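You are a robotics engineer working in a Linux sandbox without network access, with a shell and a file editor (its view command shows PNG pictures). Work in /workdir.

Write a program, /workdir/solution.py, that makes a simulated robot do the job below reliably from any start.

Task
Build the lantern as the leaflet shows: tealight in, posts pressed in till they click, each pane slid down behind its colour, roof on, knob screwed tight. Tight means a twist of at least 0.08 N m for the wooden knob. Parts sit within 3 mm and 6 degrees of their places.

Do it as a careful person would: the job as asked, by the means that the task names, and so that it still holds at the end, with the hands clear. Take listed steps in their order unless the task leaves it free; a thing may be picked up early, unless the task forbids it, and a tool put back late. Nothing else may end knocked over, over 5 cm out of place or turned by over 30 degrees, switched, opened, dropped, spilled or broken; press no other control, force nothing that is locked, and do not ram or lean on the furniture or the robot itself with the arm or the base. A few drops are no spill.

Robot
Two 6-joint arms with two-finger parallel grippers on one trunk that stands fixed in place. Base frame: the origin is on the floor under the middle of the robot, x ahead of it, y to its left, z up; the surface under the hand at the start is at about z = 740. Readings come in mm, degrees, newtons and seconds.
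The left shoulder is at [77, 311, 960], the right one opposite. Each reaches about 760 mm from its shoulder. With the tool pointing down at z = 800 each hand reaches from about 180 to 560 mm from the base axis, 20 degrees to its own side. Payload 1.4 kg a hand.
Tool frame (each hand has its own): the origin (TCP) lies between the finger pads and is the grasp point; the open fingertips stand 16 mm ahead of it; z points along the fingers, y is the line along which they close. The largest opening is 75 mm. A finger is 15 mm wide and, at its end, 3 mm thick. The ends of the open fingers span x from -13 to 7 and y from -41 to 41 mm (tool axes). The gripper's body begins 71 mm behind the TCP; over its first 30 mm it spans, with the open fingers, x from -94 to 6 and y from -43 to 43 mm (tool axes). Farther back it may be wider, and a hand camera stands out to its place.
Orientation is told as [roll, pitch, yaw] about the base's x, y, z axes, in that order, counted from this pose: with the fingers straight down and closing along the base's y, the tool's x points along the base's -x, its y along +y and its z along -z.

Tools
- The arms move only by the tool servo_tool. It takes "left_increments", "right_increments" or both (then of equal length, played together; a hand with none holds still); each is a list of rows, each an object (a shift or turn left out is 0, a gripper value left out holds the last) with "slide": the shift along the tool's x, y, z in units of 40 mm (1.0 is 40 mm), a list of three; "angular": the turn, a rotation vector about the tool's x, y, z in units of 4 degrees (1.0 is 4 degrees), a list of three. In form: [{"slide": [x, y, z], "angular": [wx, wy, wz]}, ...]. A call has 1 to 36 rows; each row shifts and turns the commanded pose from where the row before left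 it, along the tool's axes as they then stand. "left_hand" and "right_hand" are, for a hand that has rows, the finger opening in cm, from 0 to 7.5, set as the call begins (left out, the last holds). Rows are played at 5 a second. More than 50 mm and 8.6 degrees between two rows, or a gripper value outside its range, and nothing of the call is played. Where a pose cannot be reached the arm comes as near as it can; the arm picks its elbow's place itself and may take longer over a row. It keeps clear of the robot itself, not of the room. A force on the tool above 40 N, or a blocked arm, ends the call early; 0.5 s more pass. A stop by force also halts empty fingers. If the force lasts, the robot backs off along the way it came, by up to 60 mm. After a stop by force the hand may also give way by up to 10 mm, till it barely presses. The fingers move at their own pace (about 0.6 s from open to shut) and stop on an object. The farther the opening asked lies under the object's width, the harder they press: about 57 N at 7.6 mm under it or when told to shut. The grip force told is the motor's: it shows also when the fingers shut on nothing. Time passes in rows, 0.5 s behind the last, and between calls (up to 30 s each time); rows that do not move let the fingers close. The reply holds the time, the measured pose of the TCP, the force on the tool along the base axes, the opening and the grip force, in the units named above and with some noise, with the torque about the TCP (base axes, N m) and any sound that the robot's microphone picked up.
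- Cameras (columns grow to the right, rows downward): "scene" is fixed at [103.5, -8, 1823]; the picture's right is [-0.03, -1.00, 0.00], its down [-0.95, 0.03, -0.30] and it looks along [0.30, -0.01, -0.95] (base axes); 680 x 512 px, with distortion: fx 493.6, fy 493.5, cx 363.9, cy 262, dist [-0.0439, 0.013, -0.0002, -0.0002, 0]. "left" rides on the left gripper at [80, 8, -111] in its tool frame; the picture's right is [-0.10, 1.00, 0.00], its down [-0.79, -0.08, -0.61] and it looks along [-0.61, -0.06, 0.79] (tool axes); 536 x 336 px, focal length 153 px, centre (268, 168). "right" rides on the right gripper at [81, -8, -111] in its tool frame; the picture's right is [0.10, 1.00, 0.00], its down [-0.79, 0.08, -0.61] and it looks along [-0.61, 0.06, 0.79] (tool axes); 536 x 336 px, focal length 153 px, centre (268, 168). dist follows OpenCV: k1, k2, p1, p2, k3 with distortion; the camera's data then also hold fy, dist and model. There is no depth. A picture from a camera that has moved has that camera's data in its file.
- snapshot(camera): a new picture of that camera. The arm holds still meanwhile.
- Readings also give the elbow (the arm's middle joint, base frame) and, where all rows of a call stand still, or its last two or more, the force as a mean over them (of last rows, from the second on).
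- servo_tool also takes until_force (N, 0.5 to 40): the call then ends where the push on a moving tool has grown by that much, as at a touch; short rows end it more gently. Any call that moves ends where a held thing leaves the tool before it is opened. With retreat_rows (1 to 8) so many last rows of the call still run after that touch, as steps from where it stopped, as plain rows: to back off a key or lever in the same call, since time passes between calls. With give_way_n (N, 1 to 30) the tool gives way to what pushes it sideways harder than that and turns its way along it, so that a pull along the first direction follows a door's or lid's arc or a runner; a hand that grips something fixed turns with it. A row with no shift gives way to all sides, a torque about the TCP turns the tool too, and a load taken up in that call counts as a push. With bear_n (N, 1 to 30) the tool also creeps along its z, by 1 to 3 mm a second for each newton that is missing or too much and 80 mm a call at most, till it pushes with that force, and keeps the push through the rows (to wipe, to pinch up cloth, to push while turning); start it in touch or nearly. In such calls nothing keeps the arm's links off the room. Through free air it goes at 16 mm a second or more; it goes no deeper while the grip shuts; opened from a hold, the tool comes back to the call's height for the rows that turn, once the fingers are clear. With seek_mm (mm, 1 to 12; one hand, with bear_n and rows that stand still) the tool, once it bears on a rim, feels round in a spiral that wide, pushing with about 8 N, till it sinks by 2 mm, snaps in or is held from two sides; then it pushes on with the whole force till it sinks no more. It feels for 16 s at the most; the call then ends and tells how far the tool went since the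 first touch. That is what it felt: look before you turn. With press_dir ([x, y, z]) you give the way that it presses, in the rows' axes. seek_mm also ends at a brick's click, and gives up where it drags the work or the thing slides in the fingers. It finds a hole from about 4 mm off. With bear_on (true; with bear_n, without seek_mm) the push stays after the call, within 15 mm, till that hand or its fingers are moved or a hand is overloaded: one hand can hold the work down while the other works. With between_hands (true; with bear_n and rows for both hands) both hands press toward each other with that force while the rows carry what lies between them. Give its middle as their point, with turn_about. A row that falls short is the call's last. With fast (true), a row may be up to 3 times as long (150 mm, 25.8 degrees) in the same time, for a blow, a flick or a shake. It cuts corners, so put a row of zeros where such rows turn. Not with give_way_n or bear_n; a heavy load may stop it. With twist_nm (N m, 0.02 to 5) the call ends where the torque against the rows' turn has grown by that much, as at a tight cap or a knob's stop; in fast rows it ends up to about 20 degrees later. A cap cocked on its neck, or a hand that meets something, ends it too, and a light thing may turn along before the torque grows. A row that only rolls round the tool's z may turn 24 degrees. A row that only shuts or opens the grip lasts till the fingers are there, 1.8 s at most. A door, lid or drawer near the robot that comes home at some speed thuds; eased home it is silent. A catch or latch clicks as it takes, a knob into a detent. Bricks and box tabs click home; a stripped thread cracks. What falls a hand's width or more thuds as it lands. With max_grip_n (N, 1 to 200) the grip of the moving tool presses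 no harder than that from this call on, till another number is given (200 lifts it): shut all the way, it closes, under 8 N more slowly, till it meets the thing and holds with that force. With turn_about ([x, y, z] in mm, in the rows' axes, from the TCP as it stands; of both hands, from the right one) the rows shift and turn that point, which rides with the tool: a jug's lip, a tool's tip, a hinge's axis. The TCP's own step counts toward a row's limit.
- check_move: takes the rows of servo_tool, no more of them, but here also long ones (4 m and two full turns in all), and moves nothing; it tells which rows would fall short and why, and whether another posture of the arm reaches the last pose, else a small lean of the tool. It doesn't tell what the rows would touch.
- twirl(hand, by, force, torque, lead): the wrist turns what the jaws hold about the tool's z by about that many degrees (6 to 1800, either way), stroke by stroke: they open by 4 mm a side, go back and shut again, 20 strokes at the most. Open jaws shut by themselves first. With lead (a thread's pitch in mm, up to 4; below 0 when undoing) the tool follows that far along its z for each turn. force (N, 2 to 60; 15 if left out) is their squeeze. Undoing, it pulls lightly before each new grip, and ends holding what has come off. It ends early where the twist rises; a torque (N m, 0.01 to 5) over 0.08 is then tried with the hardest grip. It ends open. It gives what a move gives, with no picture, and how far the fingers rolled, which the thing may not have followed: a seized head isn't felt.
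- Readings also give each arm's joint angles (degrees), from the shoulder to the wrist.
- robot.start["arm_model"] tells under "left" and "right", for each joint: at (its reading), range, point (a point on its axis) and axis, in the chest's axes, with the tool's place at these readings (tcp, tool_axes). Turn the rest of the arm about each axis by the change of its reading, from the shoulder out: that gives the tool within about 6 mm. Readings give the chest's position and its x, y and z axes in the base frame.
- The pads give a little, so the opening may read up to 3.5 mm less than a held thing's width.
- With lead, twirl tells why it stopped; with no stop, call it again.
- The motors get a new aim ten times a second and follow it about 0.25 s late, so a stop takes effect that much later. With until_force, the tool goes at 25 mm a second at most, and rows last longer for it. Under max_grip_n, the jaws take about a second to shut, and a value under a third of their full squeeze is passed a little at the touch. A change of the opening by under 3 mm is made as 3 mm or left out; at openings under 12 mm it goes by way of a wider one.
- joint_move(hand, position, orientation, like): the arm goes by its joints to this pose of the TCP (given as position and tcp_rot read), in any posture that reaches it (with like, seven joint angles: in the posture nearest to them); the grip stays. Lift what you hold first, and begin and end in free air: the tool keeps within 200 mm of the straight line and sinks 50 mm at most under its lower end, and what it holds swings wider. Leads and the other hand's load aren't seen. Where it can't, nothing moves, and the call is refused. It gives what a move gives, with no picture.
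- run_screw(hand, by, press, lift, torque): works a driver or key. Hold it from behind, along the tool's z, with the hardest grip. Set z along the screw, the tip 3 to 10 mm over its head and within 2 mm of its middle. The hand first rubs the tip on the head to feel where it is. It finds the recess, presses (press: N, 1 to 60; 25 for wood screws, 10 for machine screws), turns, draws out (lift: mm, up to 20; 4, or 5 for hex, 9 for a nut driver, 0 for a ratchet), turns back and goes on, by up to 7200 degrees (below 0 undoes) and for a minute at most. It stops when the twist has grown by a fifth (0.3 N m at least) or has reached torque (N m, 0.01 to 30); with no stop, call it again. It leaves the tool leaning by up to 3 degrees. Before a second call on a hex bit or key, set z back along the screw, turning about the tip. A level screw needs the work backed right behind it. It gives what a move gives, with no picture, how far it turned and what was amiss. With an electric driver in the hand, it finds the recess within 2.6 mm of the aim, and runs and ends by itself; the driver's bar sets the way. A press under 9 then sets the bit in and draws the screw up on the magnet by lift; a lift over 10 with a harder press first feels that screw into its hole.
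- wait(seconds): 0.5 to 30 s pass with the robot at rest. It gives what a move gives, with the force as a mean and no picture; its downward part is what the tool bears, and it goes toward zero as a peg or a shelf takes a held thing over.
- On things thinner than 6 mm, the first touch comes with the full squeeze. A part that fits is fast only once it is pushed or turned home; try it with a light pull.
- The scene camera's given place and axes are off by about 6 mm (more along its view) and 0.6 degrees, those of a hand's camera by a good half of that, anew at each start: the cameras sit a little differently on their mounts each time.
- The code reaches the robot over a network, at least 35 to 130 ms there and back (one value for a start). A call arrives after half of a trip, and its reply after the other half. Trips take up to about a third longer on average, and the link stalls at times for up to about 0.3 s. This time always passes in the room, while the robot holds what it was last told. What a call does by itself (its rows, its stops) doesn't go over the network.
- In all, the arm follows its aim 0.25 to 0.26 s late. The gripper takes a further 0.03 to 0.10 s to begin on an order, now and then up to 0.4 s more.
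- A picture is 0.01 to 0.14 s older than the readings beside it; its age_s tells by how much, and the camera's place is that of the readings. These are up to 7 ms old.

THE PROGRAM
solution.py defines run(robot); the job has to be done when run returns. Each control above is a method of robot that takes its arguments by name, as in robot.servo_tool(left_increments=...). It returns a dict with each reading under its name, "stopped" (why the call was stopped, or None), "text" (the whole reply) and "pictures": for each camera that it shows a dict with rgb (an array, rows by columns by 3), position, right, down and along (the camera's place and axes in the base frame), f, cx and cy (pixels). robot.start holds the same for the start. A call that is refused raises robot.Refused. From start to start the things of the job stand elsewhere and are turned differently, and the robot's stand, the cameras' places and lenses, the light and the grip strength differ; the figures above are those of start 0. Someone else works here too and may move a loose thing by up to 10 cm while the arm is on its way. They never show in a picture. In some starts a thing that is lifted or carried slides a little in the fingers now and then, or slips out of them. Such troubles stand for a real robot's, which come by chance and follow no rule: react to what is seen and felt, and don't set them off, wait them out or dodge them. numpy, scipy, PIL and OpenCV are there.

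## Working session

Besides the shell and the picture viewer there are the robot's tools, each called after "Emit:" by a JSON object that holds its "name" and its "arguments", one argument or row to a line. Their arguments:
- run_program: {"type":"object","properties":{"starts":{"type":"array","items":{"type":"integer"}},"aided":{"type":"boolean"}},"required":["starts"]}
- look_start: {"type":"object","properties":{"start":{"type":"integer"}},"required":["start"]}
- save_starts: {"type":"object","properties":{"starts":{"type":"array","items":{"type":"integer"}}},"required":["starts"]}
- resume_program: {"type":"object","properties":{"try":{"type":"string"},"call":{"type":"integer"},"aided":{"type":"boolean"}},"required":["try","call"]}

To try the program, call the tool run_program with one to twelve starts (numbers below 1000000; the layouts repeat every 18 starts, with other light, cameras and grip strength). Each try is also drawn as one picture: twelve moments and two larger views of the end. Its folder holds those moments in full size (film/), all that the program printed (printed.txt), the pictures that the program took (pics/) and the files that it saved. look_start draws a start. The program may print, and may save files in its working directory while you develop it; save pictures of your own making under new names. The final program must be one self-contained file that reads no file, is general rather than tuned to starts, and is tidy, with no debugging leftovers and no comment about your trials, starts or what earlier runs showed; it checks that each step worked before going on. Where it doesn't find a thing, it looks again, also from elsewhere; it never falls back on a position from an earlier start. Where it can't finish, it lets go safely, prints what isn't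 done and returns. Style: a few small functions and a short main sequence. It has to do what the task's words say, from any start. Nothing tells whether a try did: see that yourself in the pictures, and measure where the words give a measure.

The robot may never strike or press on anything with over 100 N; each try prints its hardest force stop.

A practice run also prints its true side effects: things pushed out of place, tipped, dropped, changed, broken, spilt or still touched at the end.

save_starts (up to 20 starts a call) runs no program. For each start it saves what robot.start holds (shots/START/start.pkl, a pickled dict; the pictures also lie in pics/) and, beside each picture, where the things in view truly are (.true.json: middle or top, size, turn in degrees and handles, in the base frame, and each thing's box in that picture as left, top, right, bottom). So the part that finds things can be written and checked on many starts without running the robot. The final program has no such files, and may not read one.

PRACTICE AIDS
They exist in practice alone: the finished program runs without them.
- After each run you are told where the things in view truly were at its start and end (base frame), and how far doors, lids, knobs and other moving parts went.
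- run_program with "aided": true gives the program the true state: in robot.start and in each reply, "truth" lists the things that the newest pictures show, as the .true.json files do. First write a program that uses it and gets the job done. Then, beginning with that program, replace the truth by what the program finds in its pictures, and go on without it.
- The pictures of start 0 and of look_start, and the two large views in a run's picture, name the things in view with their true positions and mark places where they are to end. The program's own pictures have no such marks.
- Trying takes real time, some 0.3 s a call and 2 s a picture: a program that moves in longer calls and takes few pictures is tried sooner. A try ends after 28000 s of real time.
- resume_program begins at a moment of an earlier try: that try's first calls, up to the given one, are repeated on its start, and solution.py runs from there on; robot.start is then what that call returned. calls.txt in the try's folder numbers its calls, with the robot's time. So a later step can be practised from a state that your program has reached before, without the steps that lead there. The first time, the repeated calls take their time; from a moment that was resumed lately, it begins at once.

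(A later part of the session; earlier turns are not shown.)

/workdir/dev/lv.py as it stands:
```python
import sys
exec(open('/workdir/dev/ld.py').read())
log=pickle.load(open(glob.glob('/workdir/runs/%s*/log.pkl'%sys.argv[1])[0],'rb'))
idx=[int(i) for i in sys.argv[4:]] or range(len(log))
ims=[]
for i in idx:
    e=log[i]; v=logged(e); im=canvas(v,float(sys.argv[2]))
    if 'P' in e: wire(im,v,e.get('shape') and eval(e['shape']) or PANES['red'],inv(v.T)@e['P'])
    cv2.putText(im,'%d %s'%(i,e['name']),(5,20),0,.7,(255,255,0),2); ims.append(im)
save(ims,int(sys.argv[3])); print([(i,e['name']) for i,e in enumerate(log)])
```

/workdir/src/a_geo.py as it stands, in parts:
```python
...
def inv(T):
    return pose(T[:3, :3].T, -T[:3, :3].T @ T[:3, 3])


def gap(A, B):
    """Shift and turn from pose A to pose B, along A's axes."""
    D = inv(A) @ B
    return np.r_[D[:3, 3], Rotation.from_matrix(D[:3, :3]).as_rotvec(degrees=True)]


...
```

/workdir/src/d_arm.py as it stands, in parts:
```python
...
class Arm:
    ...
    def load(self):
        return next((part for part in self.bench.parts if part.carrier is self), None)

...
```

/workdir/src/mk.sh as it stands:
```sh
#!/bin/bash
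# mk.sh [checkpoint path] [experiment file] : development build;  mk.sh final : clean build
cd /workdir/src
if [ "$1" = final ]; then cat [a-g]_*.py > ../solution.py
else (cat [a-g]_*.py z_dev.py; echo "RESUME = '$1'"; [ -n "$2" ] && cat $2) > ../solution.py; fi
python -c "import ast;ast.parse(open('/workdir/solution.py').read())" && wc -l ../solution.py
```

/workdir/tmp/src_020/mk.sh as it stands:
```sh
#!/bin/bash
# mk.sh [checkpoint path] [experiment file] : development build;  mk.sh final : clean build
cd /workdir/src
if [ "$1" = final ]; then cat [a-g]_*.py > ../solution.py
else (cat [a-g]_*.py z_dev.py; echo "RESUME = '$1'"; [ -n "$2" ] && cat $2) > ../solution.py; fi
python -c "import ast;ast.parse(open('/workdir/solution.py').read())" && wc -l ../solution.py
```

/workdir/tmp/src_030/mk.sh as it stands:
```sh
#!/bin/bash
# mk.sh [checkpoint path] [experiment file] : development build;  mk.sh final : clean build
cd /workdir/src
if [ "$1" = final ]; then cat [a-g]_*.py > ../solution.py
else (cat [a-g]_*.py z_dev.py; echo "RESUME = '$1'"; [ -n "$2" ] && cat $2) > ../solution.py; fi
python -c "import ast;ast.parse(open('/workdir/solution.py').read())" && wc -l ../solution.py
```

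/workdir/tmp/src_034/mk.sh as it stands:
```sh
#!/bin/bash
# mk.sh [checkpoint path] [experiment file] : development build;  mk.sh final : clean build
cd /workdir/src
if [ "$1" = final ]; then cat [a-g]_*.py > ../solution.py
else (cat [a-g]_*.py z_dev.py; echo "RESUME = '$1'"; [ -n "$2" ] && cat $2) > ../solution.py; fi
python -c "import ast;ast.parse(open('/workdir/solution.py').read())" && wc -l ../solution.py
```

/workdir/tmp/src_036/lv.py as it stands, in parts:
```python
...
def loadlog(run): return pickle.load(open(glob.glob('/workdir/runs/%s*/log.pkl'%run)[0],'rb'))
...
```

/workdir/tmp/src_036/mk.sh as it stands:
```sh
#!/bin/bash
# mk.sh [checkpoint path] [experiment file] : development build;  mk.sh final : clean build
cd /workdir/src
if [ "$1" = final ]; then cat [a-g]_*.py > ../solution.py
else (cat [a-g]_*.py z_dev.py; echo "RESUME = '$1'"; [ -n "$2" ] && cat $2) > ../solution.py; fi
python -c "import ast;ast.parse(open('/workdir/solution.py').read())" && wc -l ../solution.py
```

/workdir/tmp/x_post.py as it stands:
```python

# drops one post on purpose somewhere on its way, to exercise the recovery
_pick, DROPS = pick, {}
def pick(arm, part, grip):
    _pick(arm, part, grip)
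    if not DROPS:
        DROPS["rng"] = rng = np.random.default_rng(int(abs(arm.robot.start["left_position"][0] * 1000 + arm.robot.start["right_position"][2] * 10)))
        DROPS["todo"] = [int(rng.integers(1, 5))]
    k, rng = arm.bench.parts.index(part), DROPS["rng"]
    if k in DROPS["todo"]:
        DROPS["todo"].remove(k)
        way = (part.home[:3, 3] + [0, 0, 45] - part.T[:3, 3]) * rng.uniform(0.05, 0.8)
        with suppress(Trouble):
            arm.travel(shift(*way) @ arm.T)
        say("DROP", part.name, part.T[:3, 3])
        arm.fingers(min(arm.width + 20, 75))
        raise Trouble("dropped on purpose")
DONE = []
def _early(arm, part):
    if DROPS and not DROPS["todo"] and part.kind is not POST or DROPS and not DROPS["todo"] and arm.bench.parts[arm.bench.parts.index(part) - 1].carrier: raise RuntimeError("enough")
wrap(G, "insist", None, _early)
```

View /workdir/runs/045_start94/film.png

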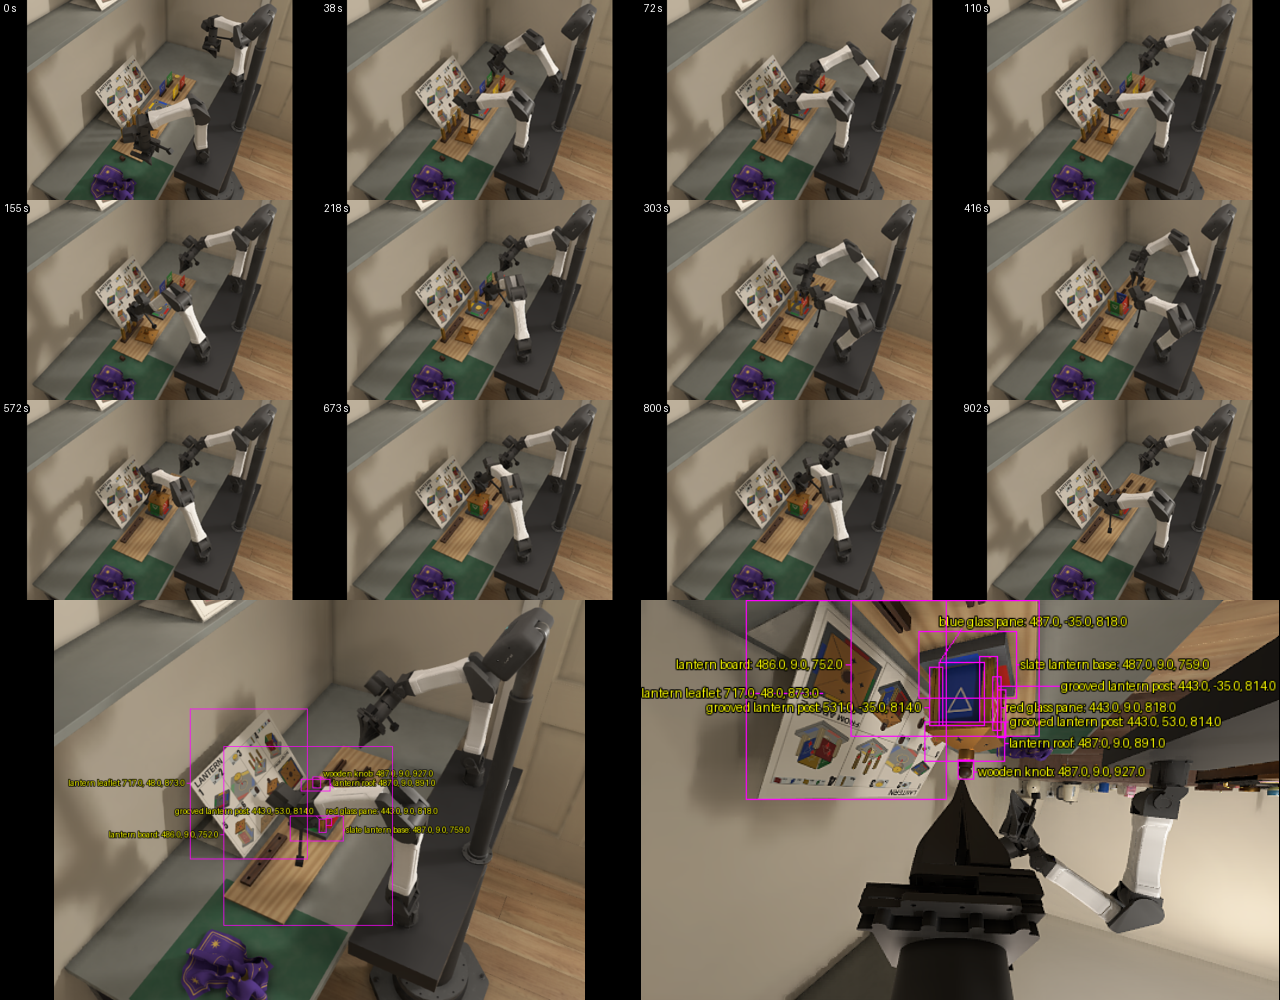

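```bash
cd /workdir; awk '/===== yellow/{f=1} /===== roof/{f=0} f' runs/045_start96/printed.txt | grep -v "swing lack\|base?" | cut -c1-200 | head -50
```

```text
[327 354s] ===== yellow pane 5
[327 354s]   plan yellow pane 2.1 yaw 90 lean 43 -> yaw 90 lean 43 cpu 36
[328 356s]     swing l [-214.7   79.8  199.9] yaw -78 lean 56 lag [ 0.4 -0.4  0.1]
[329 357s]     swing r [ -4.6 -57.8 188.9] yaw 8 lean 31 lag [ 0.9  0.7 -2.3]
[330 361s]     swing r [ -47.8 -159.5  100.2] yaw 90 lean 42 lag [-1.5 -0.5 -2. ]
[331 361s]     look r 92 0.73 jump [ 0.1  0.7  0.2 -0.1 -0.1 -0. ] base [ 0.1  0.1 -0.1]
[333 362s]     look r 93 0.74 jump [-0.2 -0.3 -0.3 -0.  -0.  -0.1] base [ 0.1  0.1 -0.1]
[335 364s]     look r 94 0.69 jump [-0.5 -0.5 -0.6 -0.   0.   0.1] base [ 0.2 -0.  -0.1]
[338 366s]     settled [1.1 1.1 0.7] [-0.  -0.3 -0.1] lag [0.4 0.5 0.8]
[339 368s]     fingers r 0 -> 2.2 57.7
[341 370s]     look r 95 0.76 jump [ 0.6  0.3  0.3 -0.  -0.   0. ] base [ 0.1  0.  -0.1]
[342 373s]     swing r [-12.3 -50.6 266.8] yaw 91 lean 43 lag [ 0.3 -0.2  0.7]
[343 374s]     swing r [ 44.    7.4 192.3] yaw 90 lean 43 lag [-0.2  0.9 -0.1]
[344 374s]     look r 96 0.12 jump [0. 0. 0. 0. 0. 0.] base [ 0.1  0.  -0.1]
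[345 374s]     look l 97 0.84 jump [-0.2 -0.2  0.1  0.1  0.  -0. ] base [ 0.5  0.1 -0.1]
[345 374s]      watch yellow pane [96, 97] 0.24 (0.24 0.32) moved [-1.   0.1 -0.7  0.1  0.4  0.1] | est [ 44.8   1.3 170.1] true [ 35.  -6. 156.] tilt 2
[347 376s]     look r 98 0.74 jump [ 3.9  3.3  0.7 -0.2  0.2  0.2] base [ 0.4  0.2 -0.2]
[348 376s]     look l 99 0.85 jump [-0.1  0.   0.   0.   0.  -0. ] base [ 0.7  0.2 -0.1]
[348 376s]      watch yellow pane [98, 99] 0.71 (0.71 0.71) moved [ 1.2  0.2 -1.7 -0.2 -0.2 -0.1] | est [ 39.6  -4.9 149.5] true [ 39.  -4. 150.] tilt 1
[351 379s]     settled [-0.1  0.1  0.6] [ 0.1 -0.2  0. ] lag [ 0.2 -0.2  0.3]
[352 380s]       sink [ -0.2   0.1 103.8] [ 0.1  0.1 -0.2] lag [ 0.2 -0.3  1. ] limit 5.0 F [-9.  -4.5 -2.7] [ 0.2 -0.2  0.1] 
[353 381s]       sink [-1.5 -0.7 97. ] [-0.1  0.6 -0.1] lag [-0.4 -0.7 -2.7] limit 5.0 F [10.6  4.6  1.6] [-0.3 -0.1  0.5] 
[354 382s]       sink [-1.7 -1.4 92.9] [-0.4  0.2 -0.2] lag [-1.6 -1.4 -3.3] limit 5.0 F [8.5 2.6 1.6] [-0.2  0.3  0.6] 
[355 384s]       sink [-1.1 -1.1 87.8] [-0.4  0.2 -0.1] lag [-2.  -1.7 -5. ] limit 5.0 F [-5.  -2.4 -3.2] [-0.3  0.6  0.7] 
[356 385s]       sink [-1.1 -2.4 62.6] [-0.6  0.6 -0. ] lag [-2.4 -3.2 -5.9] limit 5.0 F [11.   3.8  0.7] [-0.7  1.1  1.2] 
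[357 387s]       sink [-2.  -1.3 38.6] [-0.5  0.3  0. ] lag [-4.5 -3.7 -5.2] limit 5.0 F [9.1 3.1 0.6] [-0.9  1.4  1.3] 
[358 388s]       sink [-1.6 -1.5 16.6] [-0.2  0.5 -0.1] lag [-5.4 -4.9 -2.5] limit 5.0 F [-0.6 -1.6  1.7] [-1.1  1.5  1.6] 
[359 390s]       sink [-2.  -0.1  4.9] [-0.   0.2  0.1] lag [-7.  -4.5 -1.7] limit 5.0 F [-1.7 -1.6  2.9] [-1.3  1.5  1.6] 
[360 391s]       sink [-1.6  0.5 -1.1] [ 0.2  0.1 -0.1] lag [-6.  -4.3 -4.1] limit 5.0 F [6.7 1.2 4.5] [-1.3  1.3  1.7] 
[361 392s]       sink [-1.6  0.2 -1.6] [ 0.2  0.  -0. ] lag [-6.1 -4.4 -1.2] limit 5.0 F [6.4 0.7 5.1] [-1.3  1.2  1.7] 
[362 393s]       sink [-1.6  0.4 -2.6] [ 0.3 -0.1 -0.1] lag [-6.2 -4.5  1.3] limit 5.0 F [4.9 0.2 7.8] [-1.2  0.9  1.7] 
[363 394s]       sink [-1.9  0.8 -3.4] [ 0.4 -0.1 -0.1] lag [-7.1 -4.1  4. ] limit 5.0 F [ 3.1 -1.9 10.9] [-1.1  0.6  1.7] 
[364 395s]       sink [-2.2  1.2 -4.3] [0.4 0.3 0.1] lag [-7.7 -3.5  6.5] limit 5.0 F [-10.5  -8.5  12. ] [-1.4  0.3  1.9] 
[366 398s]     fingers r 30 -> 30.3 0.1
[368 400s]     look r 100 0.82 jump [ 0.3 -0.6 -0.1  0.1  0.1  0. ] base [-0.1  0.5 -0.2]
[369 400s]     look l 101 0.83 jump [-0.1  0.   0.  -0.  -0.  -0. ] base [ 0.3  0.5 -0. ]
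[370 403s]     swing r [ -70.2 -190.   198.2] yaw 65 lean 56 lag [-0.  -0.1 -2. ]
```

```bash
cd /workdir; python src/lv.py 045_start96 1.3 2 96 97 98 99 >/dev/null 2>&1; sed -n 1,46p src/lv.py | cut -c1-200 | head -50
```

```text
"""lv.py RUN scale cols idx...  : logged pictures with the fitted outlines"""
import sys, pickle, glob
exec(''.join(open(f).read() for f in sorted(glob.glob('/workdir/src/[a-g]_*.py'))))
np.set_printoptions(precision=1,suppress=True,linewidth=200)
def kind_of(name):
    return PANES[name.split()[0]] if 'pane' in name else dict(tealight=TEALIGHT,post=POST,roof=ROOF,knob=KNOB)[name]
SIDES=['yellow','green','red','blue']; BASE=base_shape(SIDES)
def shape_of(name,width=None):
    return hand_shape(round(width)) if name in('left','right') else BOARD if name=='board' else BASE if name=='base' else kind_of(name).shape
def loadlog(run): return pickle.load(open(glob.glob('/workdir/runs/%s*/log.pkl'%run)[0],'rb'))
def logged(e):
    v=View(dict(rgb=e['rgb'],f=e['f'],cx=268,cy=168,right=[1,0,0],down=[0,1,0],along=[0,0,1],position=[0,0,0])); v.T=e['T']; v.read=e['read']; v.found=e.get('found')
    v.blockers=[(sys.intern(n),shape_of(n,w),T) for n,w,T in e.get('blockers',[])]
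    return v
def canvas(view, sc=3):
    return cv2.resize(view.rgb.clip(0, 255).astype(np.uint8), None, fx=sc, fy=sc, interpolation=cv2.INTER_CUBIC)
def draw(im, view, shape, T, owner=None, col=(255, 0, 255)):
    sc = im.shape[1] / view.rgb.shape[1]
    index, normal, weight = view.outline(shape, T, owner)
    for u in view.pixels(apply(T, shape.point[index])):
        x, y = np.round((u + .5) * sc - 1).astype(int)
        im[max(y, 0):y + 2, max(x, 0):x + 2] = col
    return im
def save(ims,cols=1,name='a'):
    ims=list(ims)
    while len(ims)%cols: ims.append(ims[0]*0)
    cv2.imwrite(f'/workdir/tmp/{name}.png',np.vstack([np.hstack(ims[i:i+cols]) for i in range(0,len(ims),cols)])[...,::-1])
def render(e,i,sc,crop=None,marks=True):
    v=logged(e); im=canvas(v,sc)
    if marks:
        for n,s,T in v.blockers:
            if n in('board','base'): draw(im,v,s,T,n,(0,255,255))
    txt=''
    if e['marks']:
        m=max(e['marks'],key=lambda m:m['found']); v.blockers=[b for b in v.blockers if b[0]!=m['name'] or b[0]=='post' and norm(b[2][:3,3]-(inv(v.T)@m['T0'])[:3,3])>15]
        if marks: draw(im,v,shape_of(m['name']),inv(v.T)@m['T'],None)
        txt='%s %.2f'%(m['name'],m['found'])
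    if crop:
        c=v.pixels(apply(inv(v.T)@m['T'],shape_of(m['name']).middle)) if e['marks'] else np.array([268,168])
        x,y=(np.clip(c,[crop,crop],[536-crop,336-crop])*sc).astype(int); r=int(crop*sc); im=np.ascontiguousarray(im[y-r:y+r,x-r:x+r])
    cv2.putText(im,'%d %s %s'%(i,e['side'][0],txt),(5,20),0,.6,(255,255,0),2)
    return im
if __name__=='__main__' and sys.argv[0].endswith('lv.py'):
    import os
    log=loadlog(sys.argv[1]); crop=int(os.environ.get('CROP',0))
    save([render(log[int(i)],int(i),float(sys.argv[2]),crop,not os.environ.get('RAW')) for i in sys.argv[4:]],int(sys.argv[3]))
```

View /workdir/tmp/a.png

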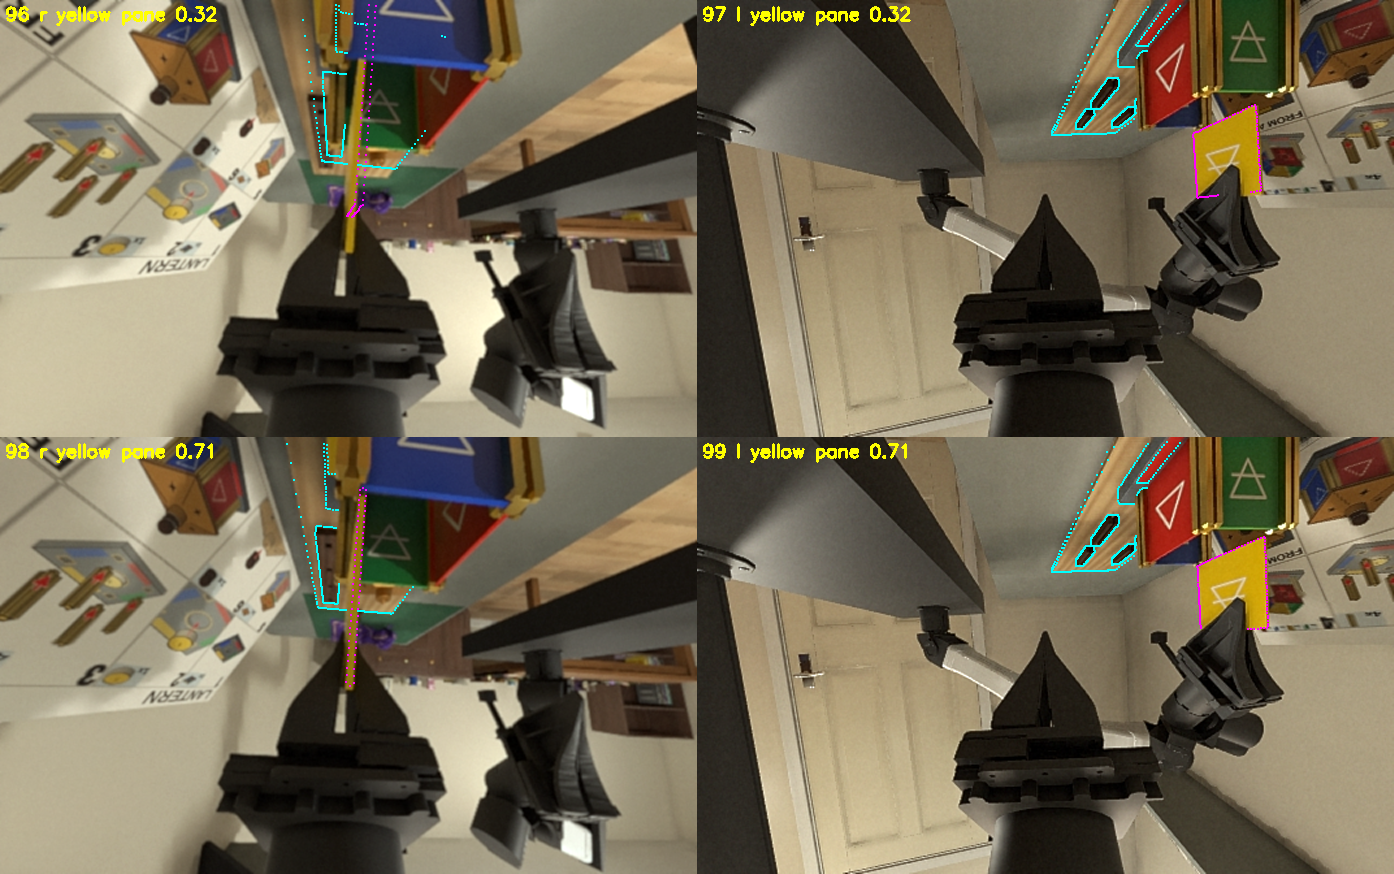

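```bash
cd /workdir; python - <<'E'
import glob,pickle,numpy as np,re
np.set_printoptions(precision=1,suppress=True,linewidth=200)
for f in sorted(glob.glob('runs/04[15]_*/printed.txt')):
    L=open(f).read().split('\n')
    i=next(k for k,l in enumerate(L) if '===== yellow' in l)
    j=next(k for k in range(i,len(L)) if 'watch yellow' in L[k] and ', ' in L[k])
    r=next(L[k] for k in range(j,0,-1) if 'look r' in L[k])
    print(f[5:16], r[r.index('look'):r.index('base')], L[j][L[j].index('|'):])
C=pickle.load(open('runs/045_start96/calls.pkl','rb'))
for c in C:
    if 340<=c['n']<=352 and c['side']=='right': print(c['n'],c['by'],c['q'],c['reading'][:3,3],c['force'],c['torque'])
E
grep -n "^34[2-8]" runs/045_start96/calls.txt | cut -c1-200
```

```text
041_start64 look r 96 0.92 jump [ 1.2 -0.2 -0.5  0.2  0.   0. ]  | est [ 42.2  -2.6 169.5] true [ 43.  -2. 170.] tilt 0
041_start65 look r 94 0.93 jump [ 1.3 -0.  -0.1  0.1  0.  -0. ]  | est [ 41.2  -3.  167.6] true [ 42.  -3. 167.] tilt 0
041_start66 look r 96 0.91 jump [ 1.5 -0.1 -0.4  0.2  0.1  0.1]  | est [ 42.2  -4.7 170.4] true [ 43.  -5. 170.] tilt 0
041_start67 look r 96 0.96 jump [0.1 0.5 0.  0.1 0.  0.1]  | est [ 42.1   2.  169.8] true [ 43.   2. 169.] tilt 0
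041_start68 look r 86 0.90 jump [ 1.4 -0.6 -0.5  0.2  0.1  0. ]  | est [ 44.4  -5.8 168.2] true [ 45.  -5. 168.] tilt 0
041_start69 look r 96 0.90 jump [0.6 1.4 0.1 0.1 0.1 0.1]  | est [ 40.5  -3.1 169.6] true [ 42.  -2. 169.] tilt 0
041_start70 look r 86 0.95 jump [ 1.6 -0.1 -0.4  0.2  0.   0.1]  | est [ 42.2  -3.1 169.5] true [ 43.  -3. 169.] tilt 0
041_start71 look r 96 0.94 jump [ 1.5  0.  -0.6  0.2  0.1  0.1]  | est [ 43.5  -1.  167.7] true [ 44.  -1. 167.] tilt 1
041_start72 look r 96 0.90 jump [ 1.7 -1.1 -0.2  0.2  0.1  0.1]  | est [ 42.8  -3.5 165.5] true [ 44.  -4. 165.] tilt 0
041_start73 look r 86 0.94 jump [ 1.6 -0.  -0.4  0.2  0.1  0.1]  | est [ 41.4  -4.3 169. ] true [ 42.  -4. 169.] tilt 0
041_start74 look r 109 0.89 jump [ 0.8 -0.3 -0.3  0.2  0.2  0.2]  | est [ 44.8  -4.7 171.3] true [ 46.  -5. 171.] tilt 0
041_start75 look r 96 0.92 jump [ 1.  -0.2 -0.3  0.1  0.1  0. ]  | est [ 42.8  -2.3 169.7] true [ 43.  -3. 169.] tilt 0
045_start88 look r 86 0.95 jump [ 1.3 -0.2 -0.4  0.2  0.   0.1]  | est [ 42.3  -2.3 168.8] true [ 43.  -2. 169.] tilt 0
045_start89 look r 96 0.93 jump [ 1.4 -0.1 -0.6  0.1  0.1  0.1]  | est [ 43.7  -1.7 169.7] true [ 45.  -2. 170.] tilt 0
045_start90 look r 96 0.84 jump [ 0.8 -0.5 -0.1  0.1  0.2  0.1]  | est [ 43.7  -3.8 168.4] true [ 44.  -4. 168.] tilt 0
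045_start91 look r 86 0.96 jump [ 1.7 -0.5 -0.5  0.3  0.   0. ]  | est [ 42.7  -3.4 170.3] true [ 43.  -5. 170.] tilt 1
045_start92 look r 96 0.88 jump [ 1.9 -0.2 -0.6  0.2  0.1  0.1]  | est [ 42.7  -3.7 171.9] true [ 43.  -4. 172.] tilt 1
045_start93 look r 96 0.91 jump [ 1.4 -0.2 -0.3  0.2  0.   0. ]  | est [ 44.4  -4.6 167.3] true [ 45.  -3. 168.] tilt 1
045_start94 look r 109 0.93 jump [ 1.7 -0.1 -0.5  0.2  0.1  0.1]  | est [ 45.2  -0.4 169.4] true [ 46.  -1. 170.] tilt 0
045_start95 look r 96 0.84 jump [ 1.1 -0.4 -0.2  0.1  0.1  0. ]  | est [ 43.5  -3.  167.6] true [ 44.  -3. 168.] tilt 1
045_start96 look r 96 0.12 jump [0. 0. 0. 0. 0. 0.]  | est [ 44.8   1.3 170.1] true [ 35.  -6. 156.] tilt 2
045_start97 look r 86 0.85 jump [ 0.5 -0.2 -0.1  0.2  0.1  0.1]  | est [ 41.7  -0.7 168.6] true [ 42.  -1. 169.] tilt 0
045_start98 look r 96 0.91 jump [ 1.1 -0.4 -0.2  0.2  0.1 -0. ]  | est [ 43.2  -3.9 171.8] true [ 44.  -3. 172.] tilt 0
045_start99 look r 96 0.85 jump [ 0.9 -0.3 -0.5 -0.   0.1  0. ]  | est [ 41.2  -0.3 168.3] true [ 42.  -1. 168.] tilt 0
340 line [  9.9  22.2 106.3  35.6  45.6 -76.5] [ 439.  -146.3  881.6] [-1.2, 0.6, -3.3] [0.04, -0.06, -0.04]
342 swing [ 23.5  32.8  52.2  68.2  49.4 -59.8] [ 472.2  -34.6 1052.1] [-7.7, -2.1, -4.6] [0.12, -0.1, 0.11]
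343 swing [ 26.9  52.4  36.3  61.4  50.7 -55.4] [527.2  24.2 978.3] [-9.1, -4.2, -4.0] [0.07, -0.1, 0.06]
346 line [ 26.8  52.   40.7  58.7  50.7 -55.4] [526.4  22.6 961.2] [9.8, 3.8, 2.7] [-0.01, 0.03, 0.04]
349 settle [ 26.9  51.9  39.6  57.9  50.7 -54.5] [530.3  25.9 969.8] [-10.9, -4.5, -3.3] [0.01, -0.07, 0.04]
350 settle [ 26.9  52.9  38.   58.3  50.7 -54.4] [532.9  27.5 968.3] [-10.3, -4.9, -4.4] [0.01, -0.05, 0.0]
351 settle [ 27.1  53.2  37.6  58.8  50.7 -54.4] [531.6  28.1 968. ] [6.7, 2.6, 1.2] [0.03, 0.02, 0.06]
352 sink [ 27.   53.4  37.6  58.8  50.7 -54.4] [531.8  27.9 965.2] [-9.0, -4.5, -2.7] [-0.01, -0.08, -0.03]
342:342 372.9 s servo_tool
343:343 374.3 s servo_tool
344:344 374.3 s snapshot
345:345 374.4 s snapshot
346:346 376.1 s servo_tool
347:347 376.3 s snapshot
348:348 376.4 s snapshot
```

```bash
cd /workdir; python - <<'E'
import sys; sys.argv=['x']
exec(open('/workdir/src/lv.py').read())
for run in ('045_start96','045_start99','045_start89'):
  log=loadlog(run)
  for i in range(93,102):
    e=log[i]; t=[t for t in e['truth'] if 'yellow' in t['name']]
    print(i,e['side'][0],'%.2f'%e['found'],e['reading'][:3,3],e['q'],'tool',e['tool'][:3,3],'err',gap(inv(e['frame'])@e['reading'],e['tool']),t and (t[0]['centre'],t[0]['tilt'],t[0]['yaw']))
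E
ls runs/045_start96/pics | sed -n 95,100p; cat runs/045_start96/pics/$(ls runs/045_start96/pics | grep json | grep right | sed -n 1p) | head -c 600
```

```text
93 r 0.74 [ 441.3 -145.5  866.8] [ 10.3  23.4 108.1  32.1  46.5 -76.1] tool [ -45.7 -158.5   85.5] err [ 2.7 25.  10.8 -5.3  2.8  2.5] ([443.0, -155.0, 798.0], 3, -90.0)
94 r 0.69 [ 441.1 -145.7  833. ] [ 10.3  27.2 111.2  25.3  46.5 -76.1] tool [ -45.4 -158.8   52.7] err [ 2.1 24.5 10.  -5.3  2.8  2.5] ([443.0, -155.0, 798.0], 3, -90.0)
95 r 0.76 [ 439.9 -145.4  881.6] [  9.9  22.2 106.3  35.6  45.6 -76.5] tool [ -47.1 -158.5   99.9] err [ 3.3 25.  11.1 -5.3  2.8  2.6] ([439.0, -155.0, 846.0], 0, -90.0)
96 r 0.12 [528.   24.7 978. ] [ 26.9  52.4  36.3  61.4  50.7 -55.4] tool [ 44.7   7.9 192.1] err [ 6.9 27.7 13.7 -4.7  4.2  2.4] ([518.0, 3.0, 921.0], 2, -90.0)
97 l 0.84 [271.3  96.3 963.1] [ 23.9 -19.2 136.2  26.2  44.2 -36.1] tool [-214.5   79.9  199.7] err [ -0.7 -31.9  -2.6  -6.1  -0.4   3.4] ([520.0, 4.0, 925.0], 2, -90.0)
98 r 0.74 [527.1  23.4 961.1] [ 26.8  52.   40.7  58.7  50.7 -55.4] tool [ 40.2   4.  172.4] err [10.8 31.3 13.8 -4.9  4.5  2.6] ([524.0, 6.0, 919.0], 1, -90.0)
99 l 0.85 [271.3  96.3 963.1] [ 23.9 -19.2 136.2  26.2  44.2 -36.1] tool [-214.4   79.8  199.8] err [ -0.9 -31.9  -2.5  -6.1  -0.4   3.4] ([524.0, 6.0, 919.0], 1, -90.0)
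100 r 0.82 [530.2  28.5 906.3] [ 27.   50.5  56.6  42.6  50.2 -54.3] tool [ 45.    9.4 118.1] err [10.4 29.8 13.4 -4.6  4.5  2.6] ([530.0, 11.0, 818.0], 0, -90.0)
101 l 0.83 [271.3  96.3 963.2] [ 23.9 -19.2 136.2  26.2  44.2 -36.1] tool [-214.3   79.8  199.9] err [ -0.9 -31.9  -2.6  -6.1  -0.4   3.3] ([530.0, 11.0, 818.0], 0, -90.0)
93 r 0.76 [ 389.4 -207.4  853.7] [  6.4  18.4 113.8  43.1  56.7 -79.1] tool [ -44.9 -166.8   86.5] err [-12.9   1.    6.5   0.4  -1.   -3. ] ([393.0, -205.0, 798.0], 3, -90.0)
94 r 0.77 [ 389.8 -206.3  819.3] [  6.6  22.5 117.1  35.5  56.7 -79.1] tool [ -43.8 -166.1   52. ] err [-12.5   0.3   6.3   0.4  -0.9  -3. ] ([393.0, -205.0, 798.0], 3, -90.0)
95 r 0.68 [ 387.8 -204.3  865.8] [  6.6  16.8 113.   45.1  56.  -79.4] tool [ -46.6 -163.9   98.6] err [-12.6   1.1   6.5   0.3  -1.   -3. ] ([389.0, -205.0, 844.0], 1, -90.0)
96 r 0.85 [477.1 -39.6 959.3] [ 25.8  40.6  55.9  66.4  59.5 -56. ] tool [ 41.8   0.5 191.2] err [-11.7   1.8   6.9  -0.2  -0.5  -3. ] ([477.0, -41.0, 937.0], 0, -91.0)
97 l 0.86 [225.2  40.6 970.3] [ 47.7 -27.3 141.8  13.9  66.9 -18.1] tool [-214.6   82.   201. ] err [  9.6  -1.6 -13.2   1.5  -0.7   0.3] ([477.0, -41.0, 937.0], 0, -91.0)
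98 r 0.81 [479.  -39.1 946.9] [ 25.8  40.8  58.4  63.8  59.5 -56.1] tool [ 43.5   0.8 179.1] err [-11.7   1.9   6.7  -0.2  -0.5  -3. ] ([478.0, -40.0, 924.0], 0, -91.0)
99 l 0.86 [225.2  40.6 970.3] [ 47.7 -27.3 141.8  13.9  66.9 -18.1] tool [-214.6   82.   201.1] err [  9.5  -1.6 -13.2   1.5  -0.7   0.3] ([478.0, -40.0, 924.0], 0, -91.0)
100 r 0.78 [480.7 -38.1 888.8] [ 25.7  42.   69.7  51.3  59.3 -56.1] tool [ 45.3   1.8 120. ] err [-11.    1.8   7.5  -0.3  -0.5  -2.9] ([480.0, -40.0, 818.0], 0, -90.0)
101 l 0.86 [225.1  40.6 970.4] [ 47.7 -27.3 141.8  13.9  67.  -18.1] tool [-214.6   81.9  201.2] err [  9.4  -1.6 -13.2   1.5  -0.7   0.3] ([480.0, -40.0, 818.0], 0, -90.0)
93 r 0.70 [ 441.3 -137.7  865.4] [  6.7  28.  106.9  31.9  32.9 -77.2] tool [ -44.8 -149.9   92.9] err [  7.1 -10.1  -4.1  -3.1   1.4  -0.7] ([443.0, -155.0, 798.0], 3, -90.0)
94 r 0.69 [ 441.5 -138.2  833.3] [  6.6  31.9 109.2  25.8  32.9 -77.2] tool [ -44.6 -150.2   60.9] err [  6.9 -10.3  -4.   -3.2   1.3  -0.6] ([443.0, -155.0, 798.0], 3, -90.0)
95 r 0.68 [ 440.1 -137.6  880.1] [  6.6  26.3 105.7  34.9  32.6 -77.2] tool [ -46.4 -149.8  107.4] err [ 7.3 -9.8 -4.  -3.2  1.4 -0.6] ([439.0, -155.0, 846.0], 1, -90.0)
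96 r 0.93 [530.   28.  975.9] [ 24.   48.7  49.1  47.7  38.9 -49.6] tool [ 44.3  14.5 199.5] err [ 8.7 -2.9 -0.  -2.7  2.2 -0.6] ([530.0, 8.0, 938.0], 0, -90.0)
97 l 0.87 [271.4  86.4 970.2] [ 28.1 -22.6 137.9  21.3  50.1 -31.2] tool [-215.2   78.2  201. ] err [-5.8 -3.   9.3 -2.2  0.1  1.2] ([530.0, 8.0, 939.0], 0, -90.0)
98 r 0.91 [531.6  29.6 963.2] [ 24.1  48.9  51.7  44.7  38.9 -49.5] tool [ 46.1  16.  186.9] err [ 8.7 -3.1 -0.2 -2.6  2.2 -0.6] ([531.0, 9.0, 926.0], 0, -90.0)
99 l 0.86 [271.4  86.4 970.2] [ 28.1 -22.6 137.9  21.3  50.1 -31.2] tool [-215.1   78.1  201. ] err [-5.8 -2.9  9.3 -2.2  0.1  1.2] ([531.0, 9.0, 926.0], 0, -90.0)
100 r 0.81 [529.4  32.  904. ] [ 24.   49.7  64.4  30.5  37.4 -49. ] tool [ 44.4  17.9 127.2] err [ 9.4 -3.4 -0.7 -2.7  2.3 -0.5] ([529.0, 11.0, 818.0], 0, -90.0)
101 l 0.88 [271.6  86.4 970.2] [ 28.1 -22.6 137.9  21.2  50.2 -31.1] tool [-214.9   78.1  201.1] err [-5.9 -2.9  9.3 -2.2  0.1  1.2] ([529.0, 11.0, 818.0], 0, -90.0)
162_left.json
162_left.png
166_left.json
166_left.png
169_left.json
169_left.png
{"position": [184.0, -465.4, 1080.5], "right": [-0.0941, 0.9955, -0.0048], "down": [0.7887, 0.0775, 0.6098], "along": [0.6074, 0.0536, -0.7926], "f": 152.6, "cx": 268.0, "cy": 168.0, "age_s": 0.087}
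```

```bash
cd /workdir/src; rm -rf ../tmp/src_045; mkdir ../tmp/src_045; cp *.py ../tmp/src_045/; ./mk.sh "" ../tmp/x_post.py
```

```text
1483 ../solution.py
```

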